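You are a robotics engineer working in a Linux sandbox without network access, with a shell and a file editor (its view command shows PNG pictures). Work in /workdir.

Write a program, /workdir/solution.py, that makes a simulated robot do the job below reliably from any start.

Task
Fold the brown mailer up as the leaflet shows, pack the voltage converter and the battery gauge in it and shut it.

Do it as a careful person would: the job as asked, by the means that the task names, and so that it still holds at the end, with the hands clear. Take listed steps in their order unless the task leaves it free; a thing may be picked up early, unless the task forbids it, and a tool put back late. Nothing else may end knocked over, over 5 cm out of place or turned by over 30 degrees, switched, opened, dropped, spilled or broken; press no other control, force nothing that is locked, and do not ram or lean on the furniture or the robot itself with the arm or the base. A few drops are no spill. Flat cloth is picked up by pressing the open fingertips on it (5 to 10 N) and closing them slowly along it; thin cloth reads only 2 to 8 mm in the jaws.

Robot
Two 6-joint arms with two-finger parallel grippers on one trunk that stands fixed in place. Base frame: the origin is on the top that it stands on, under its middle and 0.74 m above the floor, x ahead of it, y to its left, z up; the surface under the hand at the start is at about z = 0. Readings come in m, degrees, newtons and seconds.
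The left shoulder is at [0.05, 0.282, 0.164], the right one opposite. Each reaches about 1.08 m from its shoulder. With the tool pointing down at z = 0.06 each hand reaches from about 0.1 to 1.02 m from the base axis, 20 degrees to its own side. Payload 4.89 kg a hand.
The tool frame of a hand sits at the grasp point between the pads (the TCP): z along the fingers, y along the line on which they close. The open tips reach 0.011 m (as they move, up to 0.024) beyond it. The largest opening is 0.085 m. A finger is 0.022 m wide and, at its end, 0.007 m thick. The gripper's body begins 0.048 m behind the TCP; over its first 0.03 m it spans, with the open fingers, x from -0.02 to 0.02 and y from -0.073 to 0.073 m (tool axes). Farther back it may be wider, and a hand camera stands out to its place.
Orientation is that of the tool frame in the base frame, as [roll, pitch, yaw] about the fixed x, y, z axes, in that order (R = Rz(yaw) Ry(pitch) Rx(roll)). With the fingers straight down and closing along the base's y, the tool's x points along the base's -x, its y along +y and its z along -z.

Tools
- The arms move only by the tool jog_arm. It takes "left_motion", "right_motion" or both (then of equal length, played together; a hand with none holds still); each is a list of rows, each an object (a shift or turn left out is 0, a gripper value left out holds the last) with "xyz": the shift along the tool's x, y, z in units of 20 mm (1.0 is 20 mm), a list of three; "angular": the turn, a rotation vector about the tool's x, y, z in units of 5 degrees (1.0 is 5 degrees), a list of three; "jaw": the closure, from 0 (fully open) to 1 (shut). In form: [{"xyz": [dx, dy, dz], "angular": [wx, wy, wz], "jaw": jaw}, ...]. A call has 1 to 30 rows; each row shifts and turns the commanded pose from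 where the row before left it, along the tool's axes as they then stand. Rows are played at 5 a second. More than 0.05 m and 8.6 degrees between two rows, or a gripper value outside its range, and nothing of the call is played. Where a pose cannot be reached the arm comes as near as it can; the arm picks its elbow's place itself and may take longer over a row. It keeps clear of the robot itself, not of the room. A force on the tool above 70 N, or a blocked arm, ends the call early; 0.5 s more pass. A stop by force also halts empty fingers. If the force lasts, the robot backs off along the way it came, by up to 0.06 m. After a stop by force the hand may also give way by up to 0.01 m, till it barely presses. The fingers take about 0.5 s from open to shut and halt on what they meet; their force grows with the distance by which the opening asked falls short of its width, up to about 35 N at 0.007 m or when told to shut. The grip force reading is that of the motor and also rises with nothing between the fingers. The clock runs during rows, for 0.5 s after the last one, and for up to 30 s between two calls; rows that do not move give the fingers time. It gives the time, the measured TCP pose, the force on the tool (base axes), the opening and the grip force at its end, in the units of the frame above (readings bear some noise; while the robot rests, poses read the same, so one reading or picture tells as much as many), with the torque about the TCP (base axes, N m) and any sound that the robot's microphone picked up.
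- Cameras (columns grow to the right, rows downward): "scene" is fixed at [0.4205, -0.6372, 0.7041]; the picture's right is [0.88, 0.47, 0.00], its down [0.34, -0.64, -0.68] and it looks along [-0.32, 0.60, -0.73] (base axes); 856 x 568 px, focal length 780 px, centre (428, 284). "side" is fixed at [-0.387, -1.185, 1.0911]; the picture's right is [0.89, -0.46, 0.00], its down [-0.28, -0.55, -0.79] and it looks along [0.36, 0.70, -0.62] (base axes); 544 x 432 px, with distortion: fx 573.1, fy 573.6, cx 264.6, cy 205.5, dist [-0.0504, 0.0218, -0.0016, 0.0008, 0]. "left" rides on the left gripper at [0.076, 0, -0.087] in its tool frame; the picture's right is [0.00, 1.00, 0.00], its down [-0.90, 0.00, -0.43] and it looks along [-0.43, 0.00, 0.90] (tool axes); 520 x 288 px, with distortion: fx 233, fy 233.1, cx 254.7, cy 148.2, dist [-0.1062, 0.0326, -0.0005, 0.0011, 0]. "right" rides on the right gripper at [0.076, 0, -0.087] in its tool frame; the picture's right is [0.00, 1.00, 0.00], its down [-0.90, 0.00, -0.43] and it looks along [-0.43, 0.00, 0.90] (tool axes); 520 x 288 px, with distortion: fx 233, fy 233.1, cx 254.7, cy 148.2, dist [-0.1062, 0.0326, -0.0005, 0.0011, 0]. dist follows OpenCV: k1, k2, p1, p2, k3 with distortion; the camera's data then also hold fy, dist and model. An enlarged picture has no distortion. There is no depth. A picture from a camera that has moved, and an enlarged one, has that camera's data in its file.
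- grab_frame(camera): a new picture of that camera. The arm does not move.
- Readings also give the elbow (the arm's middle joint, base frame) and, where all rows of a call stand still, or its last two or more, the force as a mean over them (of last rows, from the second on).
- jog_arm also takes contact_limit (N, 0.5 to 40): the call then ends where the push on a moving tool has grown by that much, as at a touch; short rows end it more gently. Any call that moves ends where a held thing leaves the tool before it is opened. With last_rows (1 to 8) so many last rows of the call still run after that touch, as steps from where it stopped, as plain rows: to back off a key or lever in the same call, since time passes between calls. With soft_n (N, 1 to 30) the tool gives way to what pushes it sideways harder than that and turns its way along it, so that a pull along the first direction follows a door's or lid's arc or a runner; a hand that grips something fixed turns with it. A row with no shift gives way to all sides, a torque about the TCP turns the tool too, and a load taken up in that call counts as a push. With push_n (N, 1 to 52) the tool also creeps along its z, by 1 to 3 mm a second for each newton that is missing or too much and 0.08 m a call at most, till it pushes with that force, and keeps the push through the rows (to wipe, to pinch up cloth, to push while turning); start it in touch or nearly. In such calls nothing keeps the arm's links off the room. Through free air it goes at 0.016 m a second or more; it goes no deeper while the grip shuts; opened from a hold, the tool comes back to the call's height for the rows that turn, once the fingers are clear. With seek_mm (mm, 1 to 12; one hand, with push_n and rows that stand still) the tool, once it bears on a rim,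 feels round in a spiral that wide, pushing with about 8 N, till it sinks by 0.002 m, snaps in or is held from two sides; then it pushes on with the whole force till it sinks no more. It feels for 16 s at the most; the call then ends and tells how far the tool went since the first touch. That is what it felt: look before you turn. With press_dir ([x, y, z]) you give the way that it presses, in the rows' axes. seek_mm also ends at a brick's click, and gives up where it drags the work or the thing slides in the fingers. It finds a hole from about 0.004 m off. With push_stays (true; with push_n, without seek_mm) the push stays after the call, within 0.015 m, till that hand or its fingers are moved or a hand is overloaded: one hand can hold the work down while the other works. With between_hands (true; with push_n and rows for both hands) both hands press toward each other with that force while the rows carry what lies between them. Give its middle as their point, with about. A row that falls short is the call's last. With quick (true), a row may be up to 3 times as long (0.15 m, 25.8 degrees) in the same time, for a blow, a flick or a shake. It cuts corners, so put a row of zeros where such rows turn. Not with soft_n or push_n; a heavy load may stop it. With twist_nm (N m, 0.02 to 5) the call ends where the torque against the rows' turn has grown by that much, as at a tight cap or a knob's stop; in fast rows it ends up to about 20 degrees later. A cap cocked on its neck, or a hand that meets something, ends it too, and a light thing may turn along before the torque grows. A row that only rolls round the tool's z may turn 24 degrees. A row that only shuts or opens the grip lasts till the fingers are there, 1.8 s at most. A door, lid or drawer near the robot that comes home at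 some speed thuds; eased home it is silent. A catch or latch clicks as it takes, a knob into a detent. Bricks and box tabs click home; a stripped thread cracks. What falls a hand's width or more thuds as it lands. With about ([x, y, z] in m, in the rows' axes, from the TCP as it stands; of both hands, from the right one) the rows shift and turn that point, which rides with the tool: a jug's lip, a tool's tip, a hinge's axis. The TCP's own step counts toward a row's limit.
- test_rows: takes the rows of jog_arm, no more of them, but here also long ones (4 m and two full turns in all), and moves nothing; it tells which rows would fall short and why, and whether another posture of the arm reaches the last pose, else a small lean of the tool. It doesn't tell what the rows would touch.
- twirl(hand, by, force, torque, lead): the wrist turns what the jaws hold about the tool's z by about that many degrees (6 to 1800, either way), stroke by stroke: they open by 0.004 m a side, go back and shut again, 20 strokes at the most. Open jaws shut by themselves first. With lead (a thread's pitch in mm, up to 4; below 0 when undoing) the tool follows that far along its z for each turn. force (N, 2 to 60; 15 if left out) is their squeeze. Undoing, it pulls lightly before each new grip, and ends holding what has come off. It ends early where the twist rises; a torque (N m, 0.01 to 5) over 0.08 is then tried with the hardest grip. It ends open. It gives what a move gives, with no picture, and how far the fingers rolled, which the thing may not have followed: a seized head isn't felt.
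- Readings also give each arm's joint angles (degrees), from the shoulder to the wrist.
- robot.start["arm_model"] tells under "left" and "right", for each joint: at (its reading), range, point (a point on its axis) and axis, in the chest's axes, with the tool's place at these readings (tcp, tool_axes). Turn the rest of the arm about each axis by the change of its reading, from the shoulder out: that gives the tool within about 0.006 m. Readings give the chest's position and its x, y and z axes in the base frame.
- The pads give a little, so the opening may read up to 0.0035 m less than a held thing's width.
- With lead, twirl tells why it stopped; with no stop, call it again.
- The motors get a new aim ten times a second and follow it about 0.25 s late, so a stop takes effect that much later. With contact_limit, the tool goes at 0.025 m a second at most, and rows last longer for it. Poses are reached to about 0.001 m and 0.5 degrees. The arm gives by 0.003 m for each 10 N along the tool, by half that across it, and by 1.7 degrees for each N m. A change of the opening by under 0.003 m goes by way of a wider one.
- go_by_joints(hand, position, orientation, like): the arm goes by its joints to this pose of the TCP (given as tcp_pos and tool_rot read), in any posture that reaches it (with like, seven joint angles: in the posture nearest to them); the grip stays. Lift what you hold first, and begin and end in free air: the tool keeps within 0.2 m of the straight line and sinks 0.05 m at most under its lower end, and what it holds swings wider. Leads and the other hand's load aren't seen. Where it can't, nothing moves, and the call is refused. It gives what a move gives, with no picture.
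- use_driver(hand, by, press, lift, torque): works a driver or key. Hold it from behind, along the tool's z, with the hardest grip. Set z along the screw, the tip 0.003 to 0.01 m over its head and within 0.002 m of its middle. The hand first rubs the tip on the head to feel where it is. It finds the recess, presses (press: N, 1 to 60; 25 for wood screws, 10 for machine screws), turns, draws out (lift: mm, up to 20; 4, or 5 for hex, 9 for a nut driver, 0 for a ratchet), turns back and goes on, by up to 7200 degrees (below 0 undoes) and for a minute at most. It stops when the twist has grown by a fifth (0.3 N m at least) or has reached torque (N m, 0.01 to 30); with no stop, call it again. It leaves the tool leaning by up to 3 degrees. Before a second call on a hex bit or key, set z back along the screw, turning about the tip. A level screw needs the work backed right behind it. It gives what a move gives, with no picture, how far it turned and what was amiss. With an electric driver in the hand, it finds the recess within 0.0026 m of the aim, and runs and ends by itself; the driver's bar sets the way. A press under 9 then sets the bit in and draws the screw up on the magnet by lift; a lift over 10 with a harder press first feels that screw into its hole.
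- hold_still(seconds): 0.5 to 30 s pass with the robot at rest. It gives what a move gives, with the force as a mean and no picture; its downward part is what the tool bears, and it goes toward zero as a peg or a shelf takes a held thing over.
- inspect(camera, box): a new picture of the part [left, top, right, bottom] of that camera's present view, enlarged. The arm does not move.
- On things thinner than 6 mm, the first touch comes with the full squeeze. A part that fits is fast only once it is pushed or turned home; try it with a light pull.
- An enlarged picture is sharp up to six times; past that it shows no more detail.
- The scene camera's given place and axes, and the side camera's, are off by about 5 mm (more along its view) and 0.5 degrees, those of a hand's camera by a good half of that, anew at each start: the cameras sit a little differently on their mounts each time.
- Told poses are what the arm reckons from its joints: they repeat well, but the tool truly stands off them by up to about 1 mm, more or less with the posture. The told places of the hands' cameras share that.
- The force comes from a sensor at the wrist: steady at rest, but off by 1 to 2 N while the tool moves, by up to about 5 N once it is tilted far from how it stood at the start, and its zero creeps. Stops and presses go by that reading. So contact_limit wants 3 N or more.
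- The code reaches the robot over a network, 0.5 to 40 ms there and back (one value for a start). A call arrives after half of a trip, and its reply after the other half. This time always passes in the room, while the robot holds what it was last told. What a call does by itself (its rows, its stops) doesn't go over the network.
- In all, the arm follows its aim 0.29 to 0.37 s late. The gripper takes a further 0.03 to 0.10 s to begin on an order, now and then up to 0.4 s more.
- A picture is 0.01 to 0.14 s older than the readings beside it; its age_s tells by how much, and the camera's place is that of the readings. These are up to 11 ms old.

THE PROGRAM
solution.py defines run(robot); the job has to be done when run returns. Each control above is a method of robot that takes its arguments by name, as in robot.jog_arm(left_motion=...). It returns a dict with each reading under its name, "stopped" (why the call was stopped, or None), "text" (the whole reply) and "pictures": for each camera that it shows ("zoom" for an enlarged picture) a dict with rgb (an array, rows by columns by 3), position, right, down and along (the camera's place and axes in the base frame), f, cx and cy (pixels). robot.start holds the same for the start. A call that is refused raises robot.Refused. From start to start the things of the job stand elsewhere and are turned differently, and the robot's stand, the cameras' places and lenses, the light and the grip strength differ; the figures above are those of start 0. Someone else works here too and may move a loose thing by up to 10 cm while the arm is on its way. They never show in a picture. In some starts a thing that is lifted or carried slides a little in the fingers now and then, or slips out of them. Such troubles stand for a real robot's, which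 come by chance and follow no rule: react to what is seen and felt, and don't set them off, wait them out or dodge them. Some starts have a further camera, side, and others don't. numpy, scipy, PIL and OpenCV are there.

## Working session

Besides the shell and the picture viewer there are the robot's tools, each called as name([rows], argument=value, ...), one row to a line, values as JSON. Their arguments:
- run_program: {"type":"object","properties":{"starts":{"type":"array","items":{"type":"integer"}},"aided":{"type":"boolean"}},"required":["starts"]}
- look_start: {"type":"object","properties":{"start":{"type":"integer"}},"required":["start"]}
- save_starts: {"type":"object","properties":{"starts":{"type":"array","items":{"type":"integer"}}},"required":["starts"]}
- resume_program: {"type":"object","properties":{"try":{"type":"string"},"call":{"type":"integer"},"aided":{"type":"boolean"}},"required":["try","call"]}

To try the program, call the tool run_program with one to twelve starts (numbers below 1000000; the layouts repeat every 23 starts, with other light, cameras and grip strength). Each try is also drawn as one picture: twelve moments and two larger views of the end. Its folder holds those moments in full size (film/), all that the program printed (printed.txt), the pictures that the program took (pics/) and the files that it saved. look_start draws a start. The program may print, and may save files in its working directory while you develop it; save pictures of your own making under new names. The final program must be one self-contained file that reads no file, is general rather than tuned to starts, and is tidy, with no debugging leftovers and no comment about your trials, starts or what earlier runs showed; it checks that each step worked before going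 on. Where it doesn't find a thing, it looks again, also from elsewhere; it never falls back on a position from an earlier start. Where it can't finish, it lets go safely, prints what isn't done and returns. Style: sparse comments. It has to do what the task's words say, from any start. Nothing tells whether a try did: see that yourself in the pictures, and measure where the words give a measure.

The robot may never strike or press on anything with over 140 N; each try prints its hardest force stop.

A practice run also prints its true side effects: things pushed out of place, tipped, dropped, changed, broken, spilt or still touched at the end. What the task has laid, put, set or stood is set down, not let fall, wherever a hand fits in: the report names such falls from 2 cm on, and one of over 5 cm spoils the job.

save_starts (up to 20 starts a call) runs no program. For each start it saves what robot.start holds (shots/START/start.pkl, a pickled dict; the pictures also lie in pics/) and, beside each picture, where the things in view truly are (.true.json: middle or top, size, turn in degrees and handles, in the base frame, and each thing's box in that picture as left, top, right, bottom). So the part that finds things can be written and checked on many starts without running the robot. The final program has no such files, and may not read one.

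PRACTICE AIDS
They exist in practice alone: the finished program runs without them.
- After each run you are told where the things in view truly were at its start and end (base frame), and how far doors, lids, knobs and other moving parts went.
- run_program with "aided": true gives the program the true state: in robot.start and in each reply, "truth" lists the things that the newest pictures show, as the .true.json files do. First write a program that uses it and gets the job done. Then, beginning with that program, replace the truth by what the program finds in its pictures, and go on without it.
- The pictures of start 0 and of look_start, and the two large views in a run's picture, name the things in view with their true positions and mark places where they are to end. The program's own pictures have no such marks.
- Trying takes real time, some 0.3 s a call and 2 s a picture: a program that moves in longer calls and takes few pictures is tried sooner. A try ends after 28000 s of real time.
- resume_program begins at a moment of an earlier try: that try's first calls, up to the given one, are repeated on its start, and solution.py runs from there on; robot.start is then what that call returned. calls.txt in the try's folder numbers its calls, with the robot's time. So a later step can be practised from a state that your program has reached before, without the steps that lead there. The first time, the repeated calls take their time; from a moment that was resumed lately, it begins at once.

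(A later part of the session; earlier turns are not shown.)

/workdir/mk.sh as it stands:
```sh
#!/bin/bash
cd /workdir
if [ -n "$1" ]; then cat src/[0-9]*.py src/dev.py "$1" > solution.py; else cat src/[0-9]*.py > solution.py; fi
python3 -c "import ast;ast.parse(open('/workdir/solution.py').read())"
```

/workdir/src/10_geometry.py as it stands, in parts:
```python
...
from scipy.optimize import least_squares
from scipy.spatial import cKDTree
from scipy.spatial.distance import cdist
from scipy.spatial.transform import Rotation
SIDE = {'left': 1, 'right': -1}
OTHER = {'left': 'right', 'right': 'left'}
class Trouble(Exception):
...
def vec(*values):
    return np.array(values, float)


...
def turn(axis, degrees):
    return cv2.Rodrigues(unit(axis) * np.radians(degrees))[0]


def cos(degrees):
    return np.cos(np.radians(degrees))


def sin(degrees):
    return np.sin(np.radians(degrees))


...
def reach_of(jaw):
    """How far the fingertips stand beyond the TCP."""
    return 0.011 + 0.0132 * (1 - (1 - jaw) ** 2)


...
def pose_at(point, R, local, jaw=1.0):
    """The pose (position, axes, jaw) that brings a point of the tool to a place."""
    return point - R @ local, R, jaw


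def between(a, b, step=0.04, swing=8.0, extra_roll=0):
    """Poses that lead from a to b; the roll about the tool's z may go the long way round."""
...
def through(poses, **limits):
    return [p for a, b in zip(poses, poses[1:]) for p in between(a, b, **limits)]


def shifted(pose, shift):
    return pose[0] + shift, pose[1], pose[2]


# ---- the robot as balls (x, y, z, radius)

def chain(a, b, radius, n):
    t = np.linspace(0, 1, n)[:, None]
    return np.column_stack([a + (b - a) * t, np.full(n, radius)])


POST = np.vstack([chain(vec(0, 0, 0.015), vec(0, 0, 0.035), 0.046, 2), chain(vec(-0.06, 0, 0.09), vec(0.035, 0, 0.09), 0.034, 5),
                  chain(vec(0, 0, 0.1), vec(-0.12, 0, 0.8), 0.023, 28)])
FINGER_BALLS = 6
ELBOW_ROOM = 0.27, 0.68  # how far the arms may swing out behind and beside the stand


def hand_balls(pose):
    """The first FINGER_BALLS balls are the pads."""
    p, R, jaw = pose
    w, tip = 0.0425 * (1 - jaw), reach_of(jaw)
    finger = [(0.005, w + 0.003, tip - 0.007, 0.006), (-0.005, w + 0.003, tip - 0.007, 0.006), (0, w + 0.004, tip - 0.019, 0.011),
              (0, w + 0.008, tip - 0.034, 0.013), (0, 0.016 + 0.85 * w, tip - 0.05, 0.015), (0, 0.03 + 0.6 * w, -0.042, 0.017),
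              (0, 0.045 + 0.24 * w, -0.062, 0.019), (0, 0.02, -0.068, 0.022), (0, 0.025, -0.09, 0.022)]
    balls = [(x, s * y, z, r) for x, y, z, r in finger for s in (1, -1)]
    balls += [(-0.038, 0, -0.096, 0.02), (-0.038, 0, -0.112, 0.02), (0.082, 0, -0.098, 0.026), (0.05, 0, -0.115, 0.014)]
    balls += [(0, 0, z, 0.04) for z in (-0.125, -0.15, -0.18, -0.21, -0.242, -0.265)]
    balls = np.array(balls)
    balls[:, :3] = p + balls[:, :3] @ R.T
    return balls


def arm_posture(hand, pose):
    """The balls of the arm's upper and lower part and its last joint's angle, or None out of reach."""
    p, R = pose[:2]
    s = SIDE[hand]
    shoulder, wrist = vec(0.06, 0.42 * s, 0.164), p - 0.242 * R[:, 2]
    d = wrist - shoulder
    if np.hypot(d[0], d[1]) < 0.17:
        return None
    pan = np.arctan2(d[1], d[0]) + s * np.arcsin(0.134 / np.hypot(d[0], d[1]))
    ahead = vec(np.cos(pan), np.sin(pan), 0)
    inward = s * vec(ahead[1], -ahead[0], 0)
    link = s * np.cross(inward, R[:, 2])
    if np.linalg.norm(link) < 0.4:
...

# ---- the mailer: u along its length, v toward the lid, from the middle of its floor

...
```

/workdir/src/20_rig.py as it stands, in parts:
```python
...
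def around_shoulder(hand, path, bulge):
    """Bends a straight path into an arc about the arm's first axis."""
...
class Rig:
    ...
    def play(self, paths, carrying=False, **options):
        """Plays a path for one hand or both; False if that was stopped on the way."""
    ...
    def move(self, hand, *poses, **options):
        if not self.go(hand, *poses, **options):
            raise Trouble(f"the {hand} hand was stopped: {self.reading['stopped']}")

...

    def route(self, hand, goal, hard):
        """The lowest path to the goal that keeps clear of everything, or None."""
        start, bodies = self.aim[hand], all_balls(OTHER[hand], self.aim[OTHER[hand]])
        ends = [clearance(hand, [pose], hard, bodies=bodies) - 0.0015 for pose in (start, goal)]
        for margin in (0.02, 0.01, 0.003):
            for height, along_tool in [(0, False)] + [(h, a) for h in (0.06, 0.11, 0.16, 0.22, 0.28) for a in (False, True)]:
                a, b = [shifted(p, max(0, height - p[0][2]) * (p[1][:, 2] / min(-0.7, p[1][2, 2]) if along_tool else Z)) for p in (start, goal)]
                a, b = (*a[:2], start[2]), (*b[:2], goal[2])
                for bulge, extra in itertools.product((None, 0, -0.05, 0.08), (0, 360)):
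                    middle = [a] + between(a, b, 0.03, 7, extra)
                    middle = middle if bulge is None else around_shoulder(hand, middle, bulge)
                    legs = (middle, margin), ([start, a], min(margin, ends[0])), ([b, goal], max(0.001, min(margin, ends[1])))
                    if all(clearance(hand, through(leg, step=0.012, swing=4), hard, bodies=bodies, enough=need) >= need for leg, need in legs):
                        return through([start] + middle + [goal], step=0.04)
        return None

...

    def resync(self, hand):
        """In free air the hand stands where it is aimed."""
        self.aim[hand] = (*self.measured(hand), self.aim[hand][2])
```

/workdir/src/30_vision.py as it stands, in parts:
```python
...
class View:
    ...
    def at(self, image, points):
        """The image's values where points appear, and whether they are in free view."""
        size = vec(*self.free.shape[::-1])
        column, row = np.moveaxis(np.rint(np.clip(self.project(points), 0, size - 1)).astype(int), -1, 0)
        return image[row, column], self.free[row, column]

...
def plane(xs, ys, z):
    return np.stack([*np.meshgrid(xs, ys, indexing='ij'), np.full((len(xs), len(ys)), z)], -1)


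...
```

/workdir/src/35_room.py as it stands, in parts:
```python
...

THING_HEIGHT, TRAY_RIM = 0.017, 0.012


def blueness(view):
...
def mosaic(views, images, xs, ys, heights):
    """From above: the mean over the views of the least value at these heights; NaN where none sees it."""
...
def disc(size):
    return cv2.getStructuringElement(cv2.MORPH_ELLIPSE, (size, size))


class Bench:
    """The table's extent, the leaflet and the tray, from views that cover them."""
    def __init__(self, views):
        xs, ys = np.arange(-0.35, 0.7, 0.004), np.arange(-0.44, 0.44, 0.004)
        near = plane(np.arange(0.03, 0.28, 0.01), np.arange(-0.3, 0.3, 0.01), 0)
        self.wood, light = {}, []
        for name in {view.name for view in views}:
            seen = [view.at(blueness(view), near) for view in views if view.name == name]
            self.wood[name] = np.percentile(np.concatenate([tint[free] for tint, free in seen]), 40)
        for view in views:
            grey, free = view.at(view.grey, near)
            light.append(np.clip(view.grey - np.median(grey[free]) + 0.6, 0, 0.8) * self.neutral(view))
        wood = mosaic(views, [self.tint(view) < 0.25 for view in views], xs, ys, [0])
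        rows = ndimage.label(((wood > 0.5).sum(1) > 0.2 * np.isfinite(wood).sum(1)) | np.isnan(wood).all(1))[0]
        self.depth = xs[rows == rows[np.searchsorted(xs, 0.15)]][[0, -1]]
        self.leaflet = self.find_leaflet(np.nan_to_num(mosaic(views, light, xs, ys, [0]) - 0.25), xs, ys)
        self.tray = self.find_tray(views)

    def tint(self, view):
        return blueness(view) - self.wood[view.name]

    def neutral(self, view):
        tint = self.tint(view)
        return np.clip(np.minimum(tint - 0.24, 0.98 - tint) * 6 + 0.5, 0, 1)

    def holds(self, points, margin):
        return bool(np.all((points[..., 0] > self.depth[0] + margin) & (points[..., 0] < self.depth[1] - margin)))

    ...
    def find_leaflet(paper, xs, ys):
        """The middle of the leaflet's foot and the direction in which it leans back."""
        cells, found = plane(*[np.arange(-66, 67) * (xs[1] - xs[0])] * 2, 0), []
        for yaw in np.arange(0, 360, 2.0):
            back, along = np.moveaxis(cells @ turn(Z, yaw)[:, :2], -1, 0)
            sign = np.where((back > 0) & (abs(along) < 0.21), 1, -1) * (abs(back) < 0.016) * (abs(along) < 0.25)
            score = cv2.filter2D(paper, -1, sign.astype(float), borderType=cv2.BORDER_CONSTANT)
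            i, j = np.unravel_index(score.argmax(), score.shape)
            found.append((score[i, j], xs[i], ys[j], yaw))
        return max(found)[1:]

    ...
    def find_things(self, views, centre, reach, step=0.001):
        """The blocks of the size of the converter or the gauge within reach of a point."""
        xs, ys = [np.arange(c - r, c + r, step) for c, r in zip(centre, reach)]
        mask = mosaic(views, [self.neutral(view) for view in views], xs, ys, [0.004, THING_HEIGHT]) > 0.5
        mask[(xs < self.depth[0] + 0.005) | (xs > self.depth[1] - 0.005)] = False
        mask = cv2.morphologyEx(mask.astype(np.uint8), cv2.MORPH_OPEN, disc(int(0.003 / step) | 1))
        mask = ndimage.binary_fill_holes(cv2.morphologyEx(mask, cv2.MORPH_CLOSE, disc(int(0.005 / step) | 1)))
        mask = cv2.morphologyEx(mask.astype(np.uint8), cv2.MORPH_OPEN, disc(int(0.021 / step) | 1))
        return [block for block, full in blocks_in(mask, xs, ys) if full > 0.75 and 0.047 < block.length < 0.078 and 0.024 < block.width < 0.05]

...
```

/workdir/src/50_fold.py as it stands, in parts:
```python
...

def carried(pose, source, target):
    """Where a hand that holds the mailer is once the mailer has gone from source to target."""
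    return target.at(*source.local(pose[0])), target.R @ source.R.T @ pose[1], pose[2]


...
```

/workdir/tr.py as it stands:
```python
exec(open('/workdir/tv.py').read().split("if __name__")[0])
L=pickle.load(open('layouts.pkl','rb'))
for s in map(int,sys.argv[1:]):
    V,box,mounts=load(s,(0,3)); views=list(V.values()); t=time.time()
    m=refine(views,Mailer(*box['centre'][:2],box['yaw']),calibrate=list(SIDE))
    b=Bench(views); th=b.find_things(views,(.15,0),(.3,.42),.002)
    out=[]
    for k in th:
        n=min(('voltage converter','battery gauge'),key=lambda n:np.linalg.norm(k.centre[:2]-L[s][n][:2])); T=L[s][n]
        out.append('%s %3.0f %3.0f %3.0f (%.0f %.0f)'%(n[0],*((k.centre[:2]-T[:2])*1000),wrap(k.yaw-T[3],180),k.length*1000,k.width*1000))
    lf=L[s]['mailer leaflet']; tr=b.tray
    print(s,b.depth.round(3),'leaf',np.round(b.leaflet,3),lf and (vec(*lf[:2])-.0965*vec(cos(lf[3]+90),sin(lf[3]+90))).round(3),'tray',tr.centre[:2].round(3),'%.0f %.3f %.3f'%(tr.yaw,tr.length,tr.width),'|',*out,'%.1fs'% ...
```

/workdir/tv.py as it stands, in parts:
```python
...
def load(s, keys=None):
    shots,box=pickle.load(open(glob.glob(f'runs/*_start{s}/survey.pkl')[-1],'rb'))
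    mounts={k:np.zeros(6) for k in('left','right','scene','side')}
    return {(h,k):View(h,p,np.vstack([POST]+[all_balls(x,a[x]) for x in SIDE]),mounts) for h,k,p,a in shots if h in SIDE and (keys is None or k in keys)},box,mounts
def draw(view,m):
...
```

```bash
cd /workdir; cat > mos.py <<'E'
exec(open('/workdir/tv.py').read().split("if __name__")[0])
ims=[]
for s in map(int,sys.argv[1:]):
    V,box,mounts=load(s,(0,3)); views=list(V.values()); b=Bench(views)
    xs,ys=np.arange(.5,-.45,-.003),np.arange(.5,-.55,-.003)
    rgb=np.dstack([np.nan_to_num(mosaic(views,[v.rgb[...,c] for v in views],xs,ys,[0])) for c in (2,1,0)])
    t=np.nan_to_num(mosaic(views,[b.tint(v) for v in views],xs,ys,[0.01]))
    ims.append(np.vstack([rgb,cv2.applyColorMap(np.clip(t*200+40,0,255).astype('u1'),cv2.COLORMAP_TURBO)]))
cv2.imwrite('v.png',np.hstack(ims).astype('u1'))
E
python3 mos.py 5 8 13 21
```

```text
(no output)
```

View /workdir/v.png

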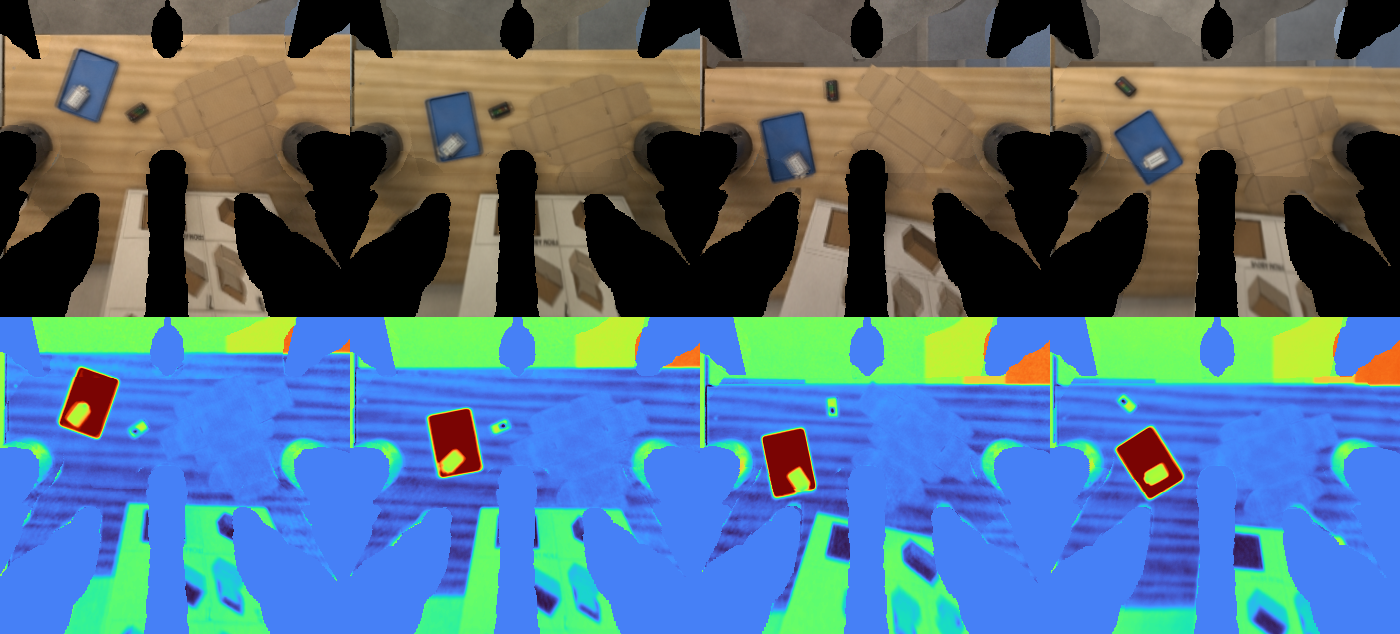

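```bash
cd /workdir; python3 - <<'E'
s=open('src/35_room.py').read()
s=s.replace('''        self.wood, light = {}, []
''','''        self.wood = {}
''').replace('''        for view in views:
            grey, free = view.at(view.grey, near)
            light.append(np.clip(view.grey - np.median(grey[free]) + 0.6, 0, 0.8) * self.neutral(view))
''','').replace('''        self.leaflet = self.find_leaflet(np.nan_to_num(mosaic(views, light, xs, ys, [0]) - 0.25), xs, ys)
''','''        paper = mosaic(views, [(self.tint(view) > 0.25) - 0.5 for view in views], xs, ys, [0])
        paper[(xs < self.depth[0] + 0.03) | (xs > self.depth[1] - 0.03)] = 0
        self.leaflet = self.find_leaflet(np.nan_to_num(paper), xs, ys)
''').replace('''        tint = self.tint(view)
        return np.clip(np.minimum(tint - 0.24, 0.98 - tint) * 6 + 0.5, 0, 1)
''','''        tint, dark = self.tint(view), np.percentile(view.grey[view.free], 65) - view.grey
        return np.clip(np.minimum(np.maximum(tint - 0.24, (dark - 0.6) / 2), 0.85 - tint) * 6 + 0.5, 0, 1)
''').replace('''            i, j = np.unravel_index(score.argmax(), score.shape)
            found.append((score[i, j], xs[i], ys[j], yaw))''','''            away = plane(xs, ys, 0) - 0.15 * X
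            score[away @ turn(Z, yaw)[:, 0] < np.maximum(0.15, 0.75 * np.linalg.norm(away, axis=2))] = 0
            i, j = np.unravel_index(score.argmax(), score.shape)
            found.append((score[i, j], xs[i], ys[j], yaw))''').replace("disc(int(0.005 / step) | 1)))","disc(int(0.011 / step) | 1)))").replace('''        mask[(xs < self.depth[0] + 0.005) | (xs > self.depth[1] - 0.005)] = False
''','''        mask[(xs < self.depth[0] + 0.005) | (xs > self.depth[1] - 0.005)] = False
        mask &= (plane(xs, ys, 0)[..., :2] - self.leaflet[:2]) @ turn(Z, self.leaflet[2])[:2, 0] < -0.01
        for x, y, radius in FEET:
            mask &= np.hypot(xs[:, None] - x, ys - y) > radius
''').replace('''THING_HEIGHT, TRAY_RIM = 0.017, 0.012
''','''THING_HEIGHT, TRAY_RIM = 0.017, 0.012
FEET = (0, 0, 0.05), (0.06, 0.42, 0.092), (0.06, -0.42, 0.092)
''').replace("(abs(back) < 0.016)","(abs(back) < 0.02)")
open('src/35_room.py','w').write(s)
E
./mk.sh e0.py; python3 tr.py 0 2 3 5 6 8 10 13 14 16 20 21
```

```text
0 [-0.05   0.586] leaf [0.418 0.    2.   ] [ 0.414 -0.   ] tray [ 0.169 -0.265] 9 0.188 0.129 | v  -0  -4  -1 (74 45) b   2   1   0 (59 31) 1.7s
2 [-0.262  0.35 ] leaf [ -0.11   -0.072 186.   ] None tray [0.048 0.224] 20 0.187 0.130 | b  -3  -3   0 (61 31) v  -3   0  -3 (69 43) 1.7s
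3 [-0.234  0.354] leaf [-0.022  0.168 98.   ] None tray [0.071 0.246] 5 0.188 0.130 | v   2  -2   8 (67 41) 1.6s
5 [-0.35   0.402] leaf [ -0.078  -0.092 178.   ] None tray [0.246 0.237] 161 0.187 0.129 | v  -1   3  -2 (73 45) b  -1  -1  -0 (58 33) 1.7s
6 [-0.05   0.698] leaf [  0.394  -0.076 352.   ] [ 0.392 -0.074] tray [ 0.193 -0.26 ] 28 0.189 0.129 | b   3   0  -1 (59 35) v  -0  -2   0 (72 44) 1.7s
8 [-0.35   0.354] leaf [ -0.082  -0.116 178.   ] None tray [0.123 0.185] 11 0.188 0.127 | b  -1  -0  -1 (57 33) v  -3   1   1 (69 45) 1.6s
10 [-0.306  0.314] leaf [ -0.158  -0.012 186.   ] None tray [0.055 0.265] 169 0.187 0.130 | b  -3  -1  -0 (56 35) v  -4   3   2 (70 46) 1.6s
13 [-0.298  0.314] leaf [  0.002   0.156 102.   ] None tray [0.064 0.235] 12 0.187 0.130 | b  -1  -0  -0 (56 32) 1.6s
14 [-0.218  0.402] leaf [ -0.09   -0.068 178.   ] None tray [0.151 0.214] 159 0.189 0.129 | b  -3  -3  -1 (57 37) v  -1   1   7 (69 41) 1.6s
16 [-0.05   0.698] leaf [0.402 0.1   2.   ] [0.4   0.095] tray [ 0.191 -0.26 ] 31 0.189 0.128 | v   1  -2   6 (63 47) b   3   0  -2 (57 30) 1.6s
20 [-0.262  0.35 ] leaf [ -0.102  -0.048 190.   ] None tray [0.137 0.244] 174 0.188 0.129 | v   0  -0   3 (67 40) b  -4  -3  -1 (63 32) 1.7s
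21 [-0.35   0.314] leaf [  0.174   0.204 124.   ] None tray [0.062 0.203] 32 0.187 0.130 | 1.7s
```

```bash
cd /workdir; sed -i 's/\[(self.tint(view) > 0.25) - 0.5 for view in views\]/[(abs(self.tint(view) - 0.5) < 0.25) - 0.5 for view in views]/' src/35_room.py; ./mk.sh e0.py; python3 tr.py 0 2 3 5 6 8 10 13 14 16 20 21 | cut -c1-150
```

```text
0 [-0.05   0.586] leaf [0.418 0.    2.   ] [ 0.414 -0.   ] tray [ 0.169 -0.265] 9 0.188 0.129 | v  -0  -4  -1 (74 45) b   2   1   0 (59 31) 1.7s
2 [-0.262  0.35 ] leaf [ -0.11   -0.072 186.   ] None tray [0.048 0.224] 20 0.187 0.130 | b  -3  -3   0 (61 31) v  -3   0  -3 (69 43) 1.7s
3 [-0.234  0.354] leaf [ -0.106  -0.02  182.   ] None tray [0.071 0.246] 5 0.188 0.130 | v   2   0   1 (68 42) b   0  -1   5 (55 33) 1.7s
5 [-0.35   0.402] leaf [ -0.078  -0.092 178.   ] None tray [0.246 0.237] 161 0.187 0.129 | v  -1   3  -2 (73 45) b  -1  -1  -0 (58 33) 1.7s
6 [-0.05   0.698] leaf [  0.394  -0.076 352.   ] [ 0.392 -0.074] tray [ 0.193 -0.26 ] 28 0.189 0.129 | b   3   0  -1 (59 35) v  -0  -2   0 (72 44) 1.6
8 [-0.35   0.354] leaf [ -0.082  -0.116 178.   ] None tray [0.123 0.185] 11 0.188 0.127 | b  -1  -0  -1 (57 33) v  -3   1   1 (69 45) 1.6s
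10 [-0.306  0.314] leaf [ -0.158  -0.012 186.   ] None tray [0.055 0.265] 169 0.187 0.130 | b  -3  -1  -0 (56 35) v  -4   3   2 (70 46) 1.6s
13 [-0.298  0.314] leaf [ -0.142  -0.044 168.   ] None tray [0.064 0.235] 12 0.187 0.130 | b  -1  -0  -0 (56 32) v  -2   2  -2 (69 44) 1.6s
14 [-0.218  0.402] leaf [ -0.09   -0.068 178.   ] None tray [0.151 0.214] 159 0.189 0.129 | b  -3  -3  -1 (57 37) v  -1   1   7 (69 41) 1.6s
16 [-0.05   0.698] leaf [0.402 0.1   2.   ] [0.4   0.095] tray [ 0.191 -0.26 ] 31 0.189 0.128 | v   1  -2   6 (63 47) b   3   0  -2 (57 30) 1.6s
20 [-0.262  0.35 ] leaf [ -0.102  -0.048 190.   ] None tray [0.137 0.244] 174 0.188 0.129 | v   0  -0   3 (67 40) b  -4  -3  -1 (63 32) 1.6s
21 [-0.35   0.314] leaf [ -0.154  -0.184 174.   ] None tray [0.062 0.203] 32 0.187 0.130 | b  -1  -1  -1 (59 29) v  -3   2   1 (68 44) v -65 194 -15 (
```

```bash
cd /workdir; cp -r src old/src_v1; python3 - <<'E'
s=open('src/10_geometry.py').read()
a=s.index('# ---- the robot as balls'); b=s.index('# ---- the mailer: u along')
new='''# ---- the robot as balls (x, y, z, radius)

def chain(a, b, radius, n):
    points = a[..., None, :] + (b - a)[..., None, :] * np.linspace(0, 1, n)[:, None]
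    return np.concatenate([points, np.full((*points.shape[:-1], 1), radius)], -1)


POST = np.vstack([chain(vec(0, 0, 0.008), vec(0, 0, 0.035), 0.046, 3), chain(vec(-0.06, 0, 0.09), vec(0.035, 0, 0.09), 0.034, 5),
                  chain(vec(0, 0, 0.1), vec(-0.12, 0, 0.8), 0.023, 28)])
ARM_FEET = np.vstack([chain(vec(0.06, y, 0), vec(0.06, y, 0.2), radius, n)[:k] for y in (0.42, -0.42) for radius, n, k in ((0.088, 2, 1), (0.068, 6, 6))])
NOTHING = np.zeros((0, 4))
PADS = 6  # so many of a hand's first balls are its pads
ELBOW_ROOM = 0.27, 0.68  # how far the arms may swing out behind and beside the stand
AMPLE = 0.03


def hand_shape(jaw):
    w, tip = 0.0425 * (1 - jaw), reach_of(jaw)
    finger = [(0.005, w + 0.003, tip - 0.007, 0.006), (-0.005, w + 0.003, tip - 0.007, 0.006), (0, w + 0.004, tip - 0.019, 0.011),
              (0, w + 0.008, tip - 0.034, 0.013), (0, 0.016 + 0.85 * w, tip - 0.05, 0.015), (0, 0.03 + 0.6 * w, -0.042, 0.017),
              (0, 0.045 + 0.24 * w, -0.062, 0.019), (0, 0.02, -0.068, 0.022), (0, 0.025, -0.09, 0.022)]
    balls = [(x, s * y, z, r) for x, y, z, r in finger for s in (1, -1)]
    balls += [(-0.038, 0, -0.096, 0.02), (-0.038, 0, -0.112, 0.02), (0.082, 0, -0.098, 0.026), (0.05, 0, -0.115, 0.014)]
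    return balls + [(0, 0, z, 0.04) for z in (-0.125, -0.15, -0.18, -0.21, -0.242, -0.265)]


HAND_SHAPES = np.array([hand_shape(jaw) for jaw in np.linspace(0, 1, 101)])


def hand_balls(path, shape=None):
    p, R, jaw = map(np.array, zip(*path))
    balls = HAND_SHAPES[np.rint(jaw * 100).astype(int)] if shape is None else np.tile(shape, (len(p), 1, 1))
    balls[..., :3] = p[:, None] + balls[..., :3] @ R.transpose(0, 2, 1)
    return balls


def arm_balls(hand, path):
    """For each pose the balls of the arm's upper and lower part; and how far the path stays from the arm's limits."""
    p, R, _ = map(np.array, zip(*path))
    s = SIDE[hand]
    shoulder, wrist = np.tile(vec(0.06, 0.42 * s, 0.164), (len(p), 1)), p - 0.242 * R[..., 2]
    dx, dy, _ = (wrist - shoulder).T
    out = np.hypot(dx, dy)
    pan = np.arctan2(dy, dx) + s * np.arcsin(0.134 / np.maximum(out, 0.135))
    ahead, inward = np.stack([np.cos(pan), np.sin(pan), 0 * pan], 1), s * np.stack([np.sin(pan), -np.cos(pan), 0 * pan], 1)
    link = s * np.cross(inward, R[..., 2])
    bent = np.linalg.norm(link, axis=1)
    link /= bent[:, None] + 1e-9
    bend = wrist - 0.1 * link
    x, z = ((bend - shoulder) * ahead).sum(1), (bend - shoulder)[:, 2]
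    span = np.hypot(x, z)
    last = np.unwrap(np.arctan2(-s * (R[..., 1] * link).sum(1), -(R[..., 0] * link).sum(1)))
    lift = np.arctan2(x, z) - np.arccos(np.clip((span ** 2 + 0.425 ** 2 - 0.392 ** 2) / (2 * 0.425 * span), -1, 1))
    elbow = shoulder + 0.425 * (np.sin(lift)[:, None] * ahead + np.cos(lift)[:, None] * Z)
    upper = [chain(shoulder - 0.08 * Z, shoulder + 0.02 * Z, 0.065, 3), chain(shoulder + 0.06 * inward, shoulder + 0.158 * inward, 0.06, 3),
             chain(shoulder + 0.138 * inward, elbow + 0.138 * inward, 0.052, 9), chain(elbow + 0.15 * inward, elbow + 0.02 * inward, 0.057, 4)]
    lower = [chain(elbow + 0.007 * inward, bend - 0.127 * inward, 0.041, 10), chain(bend - 0.147 * inward, bend, 0.042, 5),
             chain(bend - 0.02 * link, wrist, 0.042, 4)]
    slack = np.min([out - 0.17, bent - 0.4, span - 0.17, 0.795 - span, 0.15 * (np.radians(171) - abs(last))])
    return np.hstack(upper), np.hstack(lower), slack


def all_balls(hand, path):
    return np.hstack([hand_balls(path), *arm_balls(hand, path)[:2]]).reshape(-1, 4)


def gap(a, b):
    """The least distance between two sets of balls, up to AMPLE."""
    a = a.reshape(-1, 4)
    for _ in range(3):
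        if not len(b):
            return AMPLE
        low, high = (b[:, :3] - b[:, 3:]).min(0) - AMPLE, (b[:, :3] + b[:, 3:]).max(0) + AMPLE
        a, b = b, a[np.all((a[:, :3] + a[:, 3:] > low) & (a[:, :3] - a[:, 3:] < high), 1)]
    return (cdist(a[:, :3], b[:, :3]) - a[:, 3:] - b[:, 3]).min(initial=AMPLE)


def clearance(hand, path, hard, bodies=NOTHING, load=None, enough=-1.0):
    """The least room along a path; bodies are the other arm's, load is what the hand holds."""
    upper, lower, least = arm_balls(hand, path)
    if least < enough:
        return least
    own = hand_balls(path)
    apart = np.linalg.norm(own[:, PADS:, None, :3] - upper[:, None, :, :3], axis=3) - own[:, PADS:, None, 3] - upper[:, None, :, 3]
    x, y, z, radius = np.hstack([own[:, PADS:], lower, upper]).T
    least = min(least, apart.min(), (z - radius).min() + 0.01, (x - radius).min() + ELBOW_ROOM[0], ELBOW_ROOM[1] - (abs(y) + radius).max())
    if load is not None:
        own = np.hstack([own, hand_balls(path, load)])
    for part, (others, allowance) in itertools.product((own, lower, upper), ((POST, 0), (hard, 0), (bodies, 0.005))):
        if least >= enough:
            least = min(least, gap(part, others) - allowance)
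    return least


def sampled(path, count=12):
    return path[::max(1, len(path) // count)] + path[-1:]


'''
s=s[:a]+new+s[b:]
s=s.replace("from scipy.spatial import cKDTree\n","")
open('src/10_geometry.py','w').write(s)

s=open('src/20_rig.py').read()
a=s.index('    def route(self'); b=s.index('    def resync')
s=s[:a]+'''    def bodies(self, hand):
        return all_balls(hand, [self.aim[hand]])

    def route(self, hand, goal, hard, load=None):
        """The lowest path to the goal that keeps clear of everything, or None."""
        start, bodies = self.aim[hand], self.bodies(OTHER[hand])

        def room(path, need=-1.0):
            return clearance(hand, path[:1] + through(path, step=0.012, swing=4), hard, bodies, load, need)

        def raised(pose, height, along_tool):
            return shifted(pose, max(0, height - pose[0][2]) * (pose[1][:, 2] / min(-0.7, pose[1][2, 2]) if along_tool else Z))

        for margin in (0.02, 0.01, 0.003):
            needs = [min(margin, room([pose]) - 0.002) for pose in (start, goal)]
            for height in (0, 0.06, 0.11, 0.16, 0.22, 0.28, 0.34):
                exits = [[p for p in (raised(pose, height, False), raised(pose, height, True)) if room([pose, p], need) >= need]
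                         for pose, need in zip((start, goal), needs)]
                for a, b, bulge, extra in itertools.product(*exits, (None, 0, -0.05, 0.08), (0, 360)):
                    middle = [a] + between(a, b, 0.03, 7, extra)
                    middle = middle if bulge is None else around_shoulder(hand, middle, bulge)
                    need = min(margin, *needs) if height >= 0.28 else margin
                    if room(middle, need) >= need:
                        return through([start] + middle + [goal], step=0.04)
        return None

    def travel(self, hand, goal, hard, load=None):
        path = self.route(hand, goal, hard, load)
        if path is None:
            raise Trouble(f'the {hand} hand finds no free way')
        if not self.play({hand: path + [goal]}, carrying=load is not None):
            raise Trouble(f"the {hand} hand was stopped on its way: {self.reading['stopped']}")
        self.resync(hand)
        if np.linalg.norm(self.aim[hand][0] - goal[0]) > 0.0015:
            self.move(hand, goal)
            self.resync(hand)

'''+s[b:]
open('src/20_rig.py','w').write(s)

s=open('src/35_room.py').read()
s=s.replace("FEET = (0, 0, 0.05), (0.06, 0.42, 0.092), (0.06, -0.42, 0.092)\n","").replace('''        for x, y, radius in FEET:
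            mask &= np.hypot(xs[:, None] - x, ys - y) > radius
''','''        for x, y, _, radius in (POST[0], *ARM_FEET):
            mask &= np.hypot(xs[:, None] - x, ys - y) > radius + 0.004
''')
open('src/35_room.py','w').write(s)

s=open('src/50_fold.py').read()
keep=s[s.index('def carried('):]
head='''

# ---- strokes of the hands

def tip_corner(R, jaw, direction):
    """The point of the fingertips' ends that lies farthest along a direction (tool frame)."""
    d = np.tanh(30 * (direction @ R))
    return vec(0.011 * d[0], (0.0425 * (1 - jaw) + 0.007) * d[1], reach_of(jaw))


def tip_at(point, R, direction, jaw=1.0):
    return pose_at(point, R, tip_corner(R, jaw, direction), jaw)


'''
open('src/40_strokes.py','w').write(head+keep)
E
rm src/50_fold.py; sed -i 's/all_balls(x,a\[x\])/all_balls(x,[a[x]])/' tv.py
```

```text
(no output)
```

```bash
cd /workdir; ls src; wc -l src/*; grep -n "^def \|^class \|^[A-Z_]* = " src/40_strokes.py; grep -n "def " src/20_rig.py
```

```text
10_geometry.py
20_rig.py
30_vision.py
35_room.py
40_strokes.py
dev.py
  270 src/10_geometry.py
  125 src/20_rig.py
  209 src/30_vision.py
  120 src/35_room.py
  131 src/40_strokes.py
   64 src/dev.py
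  919 total
5:def tip_corner(R, jaw, direction):
11:def tip_at(point, R, direction, jaw=1.0):
15:def carried(pose, source, target):
20:def swung(pose, pivot, axis, degrees):
25:def push_arc(hinge, out, radius, angles, x, lean):
36:def finger_against(point, R, normal, toward, jaw):
44:SWEEPS = {'front ear': [(1, (90, 90), (14, 0), (8, 14), 0.03), (1, (270, 270), (14, 10), (5, 28), 0.03), (1, (0, 90), (14, 0), (8, 14), 0.03)],
50:def sweep_paths(mailer, panel, last_angle):
67:def roll_paths(mailer, end):
72:def roll_path(mailer, end, x, v, slant):
91:def flap_paths(mailer, end):
102:def shut_paths(mailer, end):
107:def shut_path(mailer, u, x):
5:def around_shoulder(hand, path, bulge):
18:    def __init__(self, robot):
22:    def measured(self, hand):
25:    def force(self, hand):
28:    def opening(self, hand):
31:    def rows(self, hand, path):
39:    def play(self, paths, carrying=False, **options):
63:    def go(self, hand, *poses, step=0.04, swing=8.0, **options):
66:    def move(self, hand, *poses, **options):
70:    def grip(self, hand, jaw, rows=2):
73:    def touch(self, hand, shift, force=4.0, step=0.002):
77:    def press(self, hand, force):
83:    def wait(self, seconds):
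86:    def bodies(self, hand):
89:    def route(self, hand, goal, hard, load=None):
93:        def room(path, need=-1.0):
96:        def raised(pose, height, along_tool):
112:    def travel(self, hand, goal, hard, load=None):
123:    def resync(self, hand):
```

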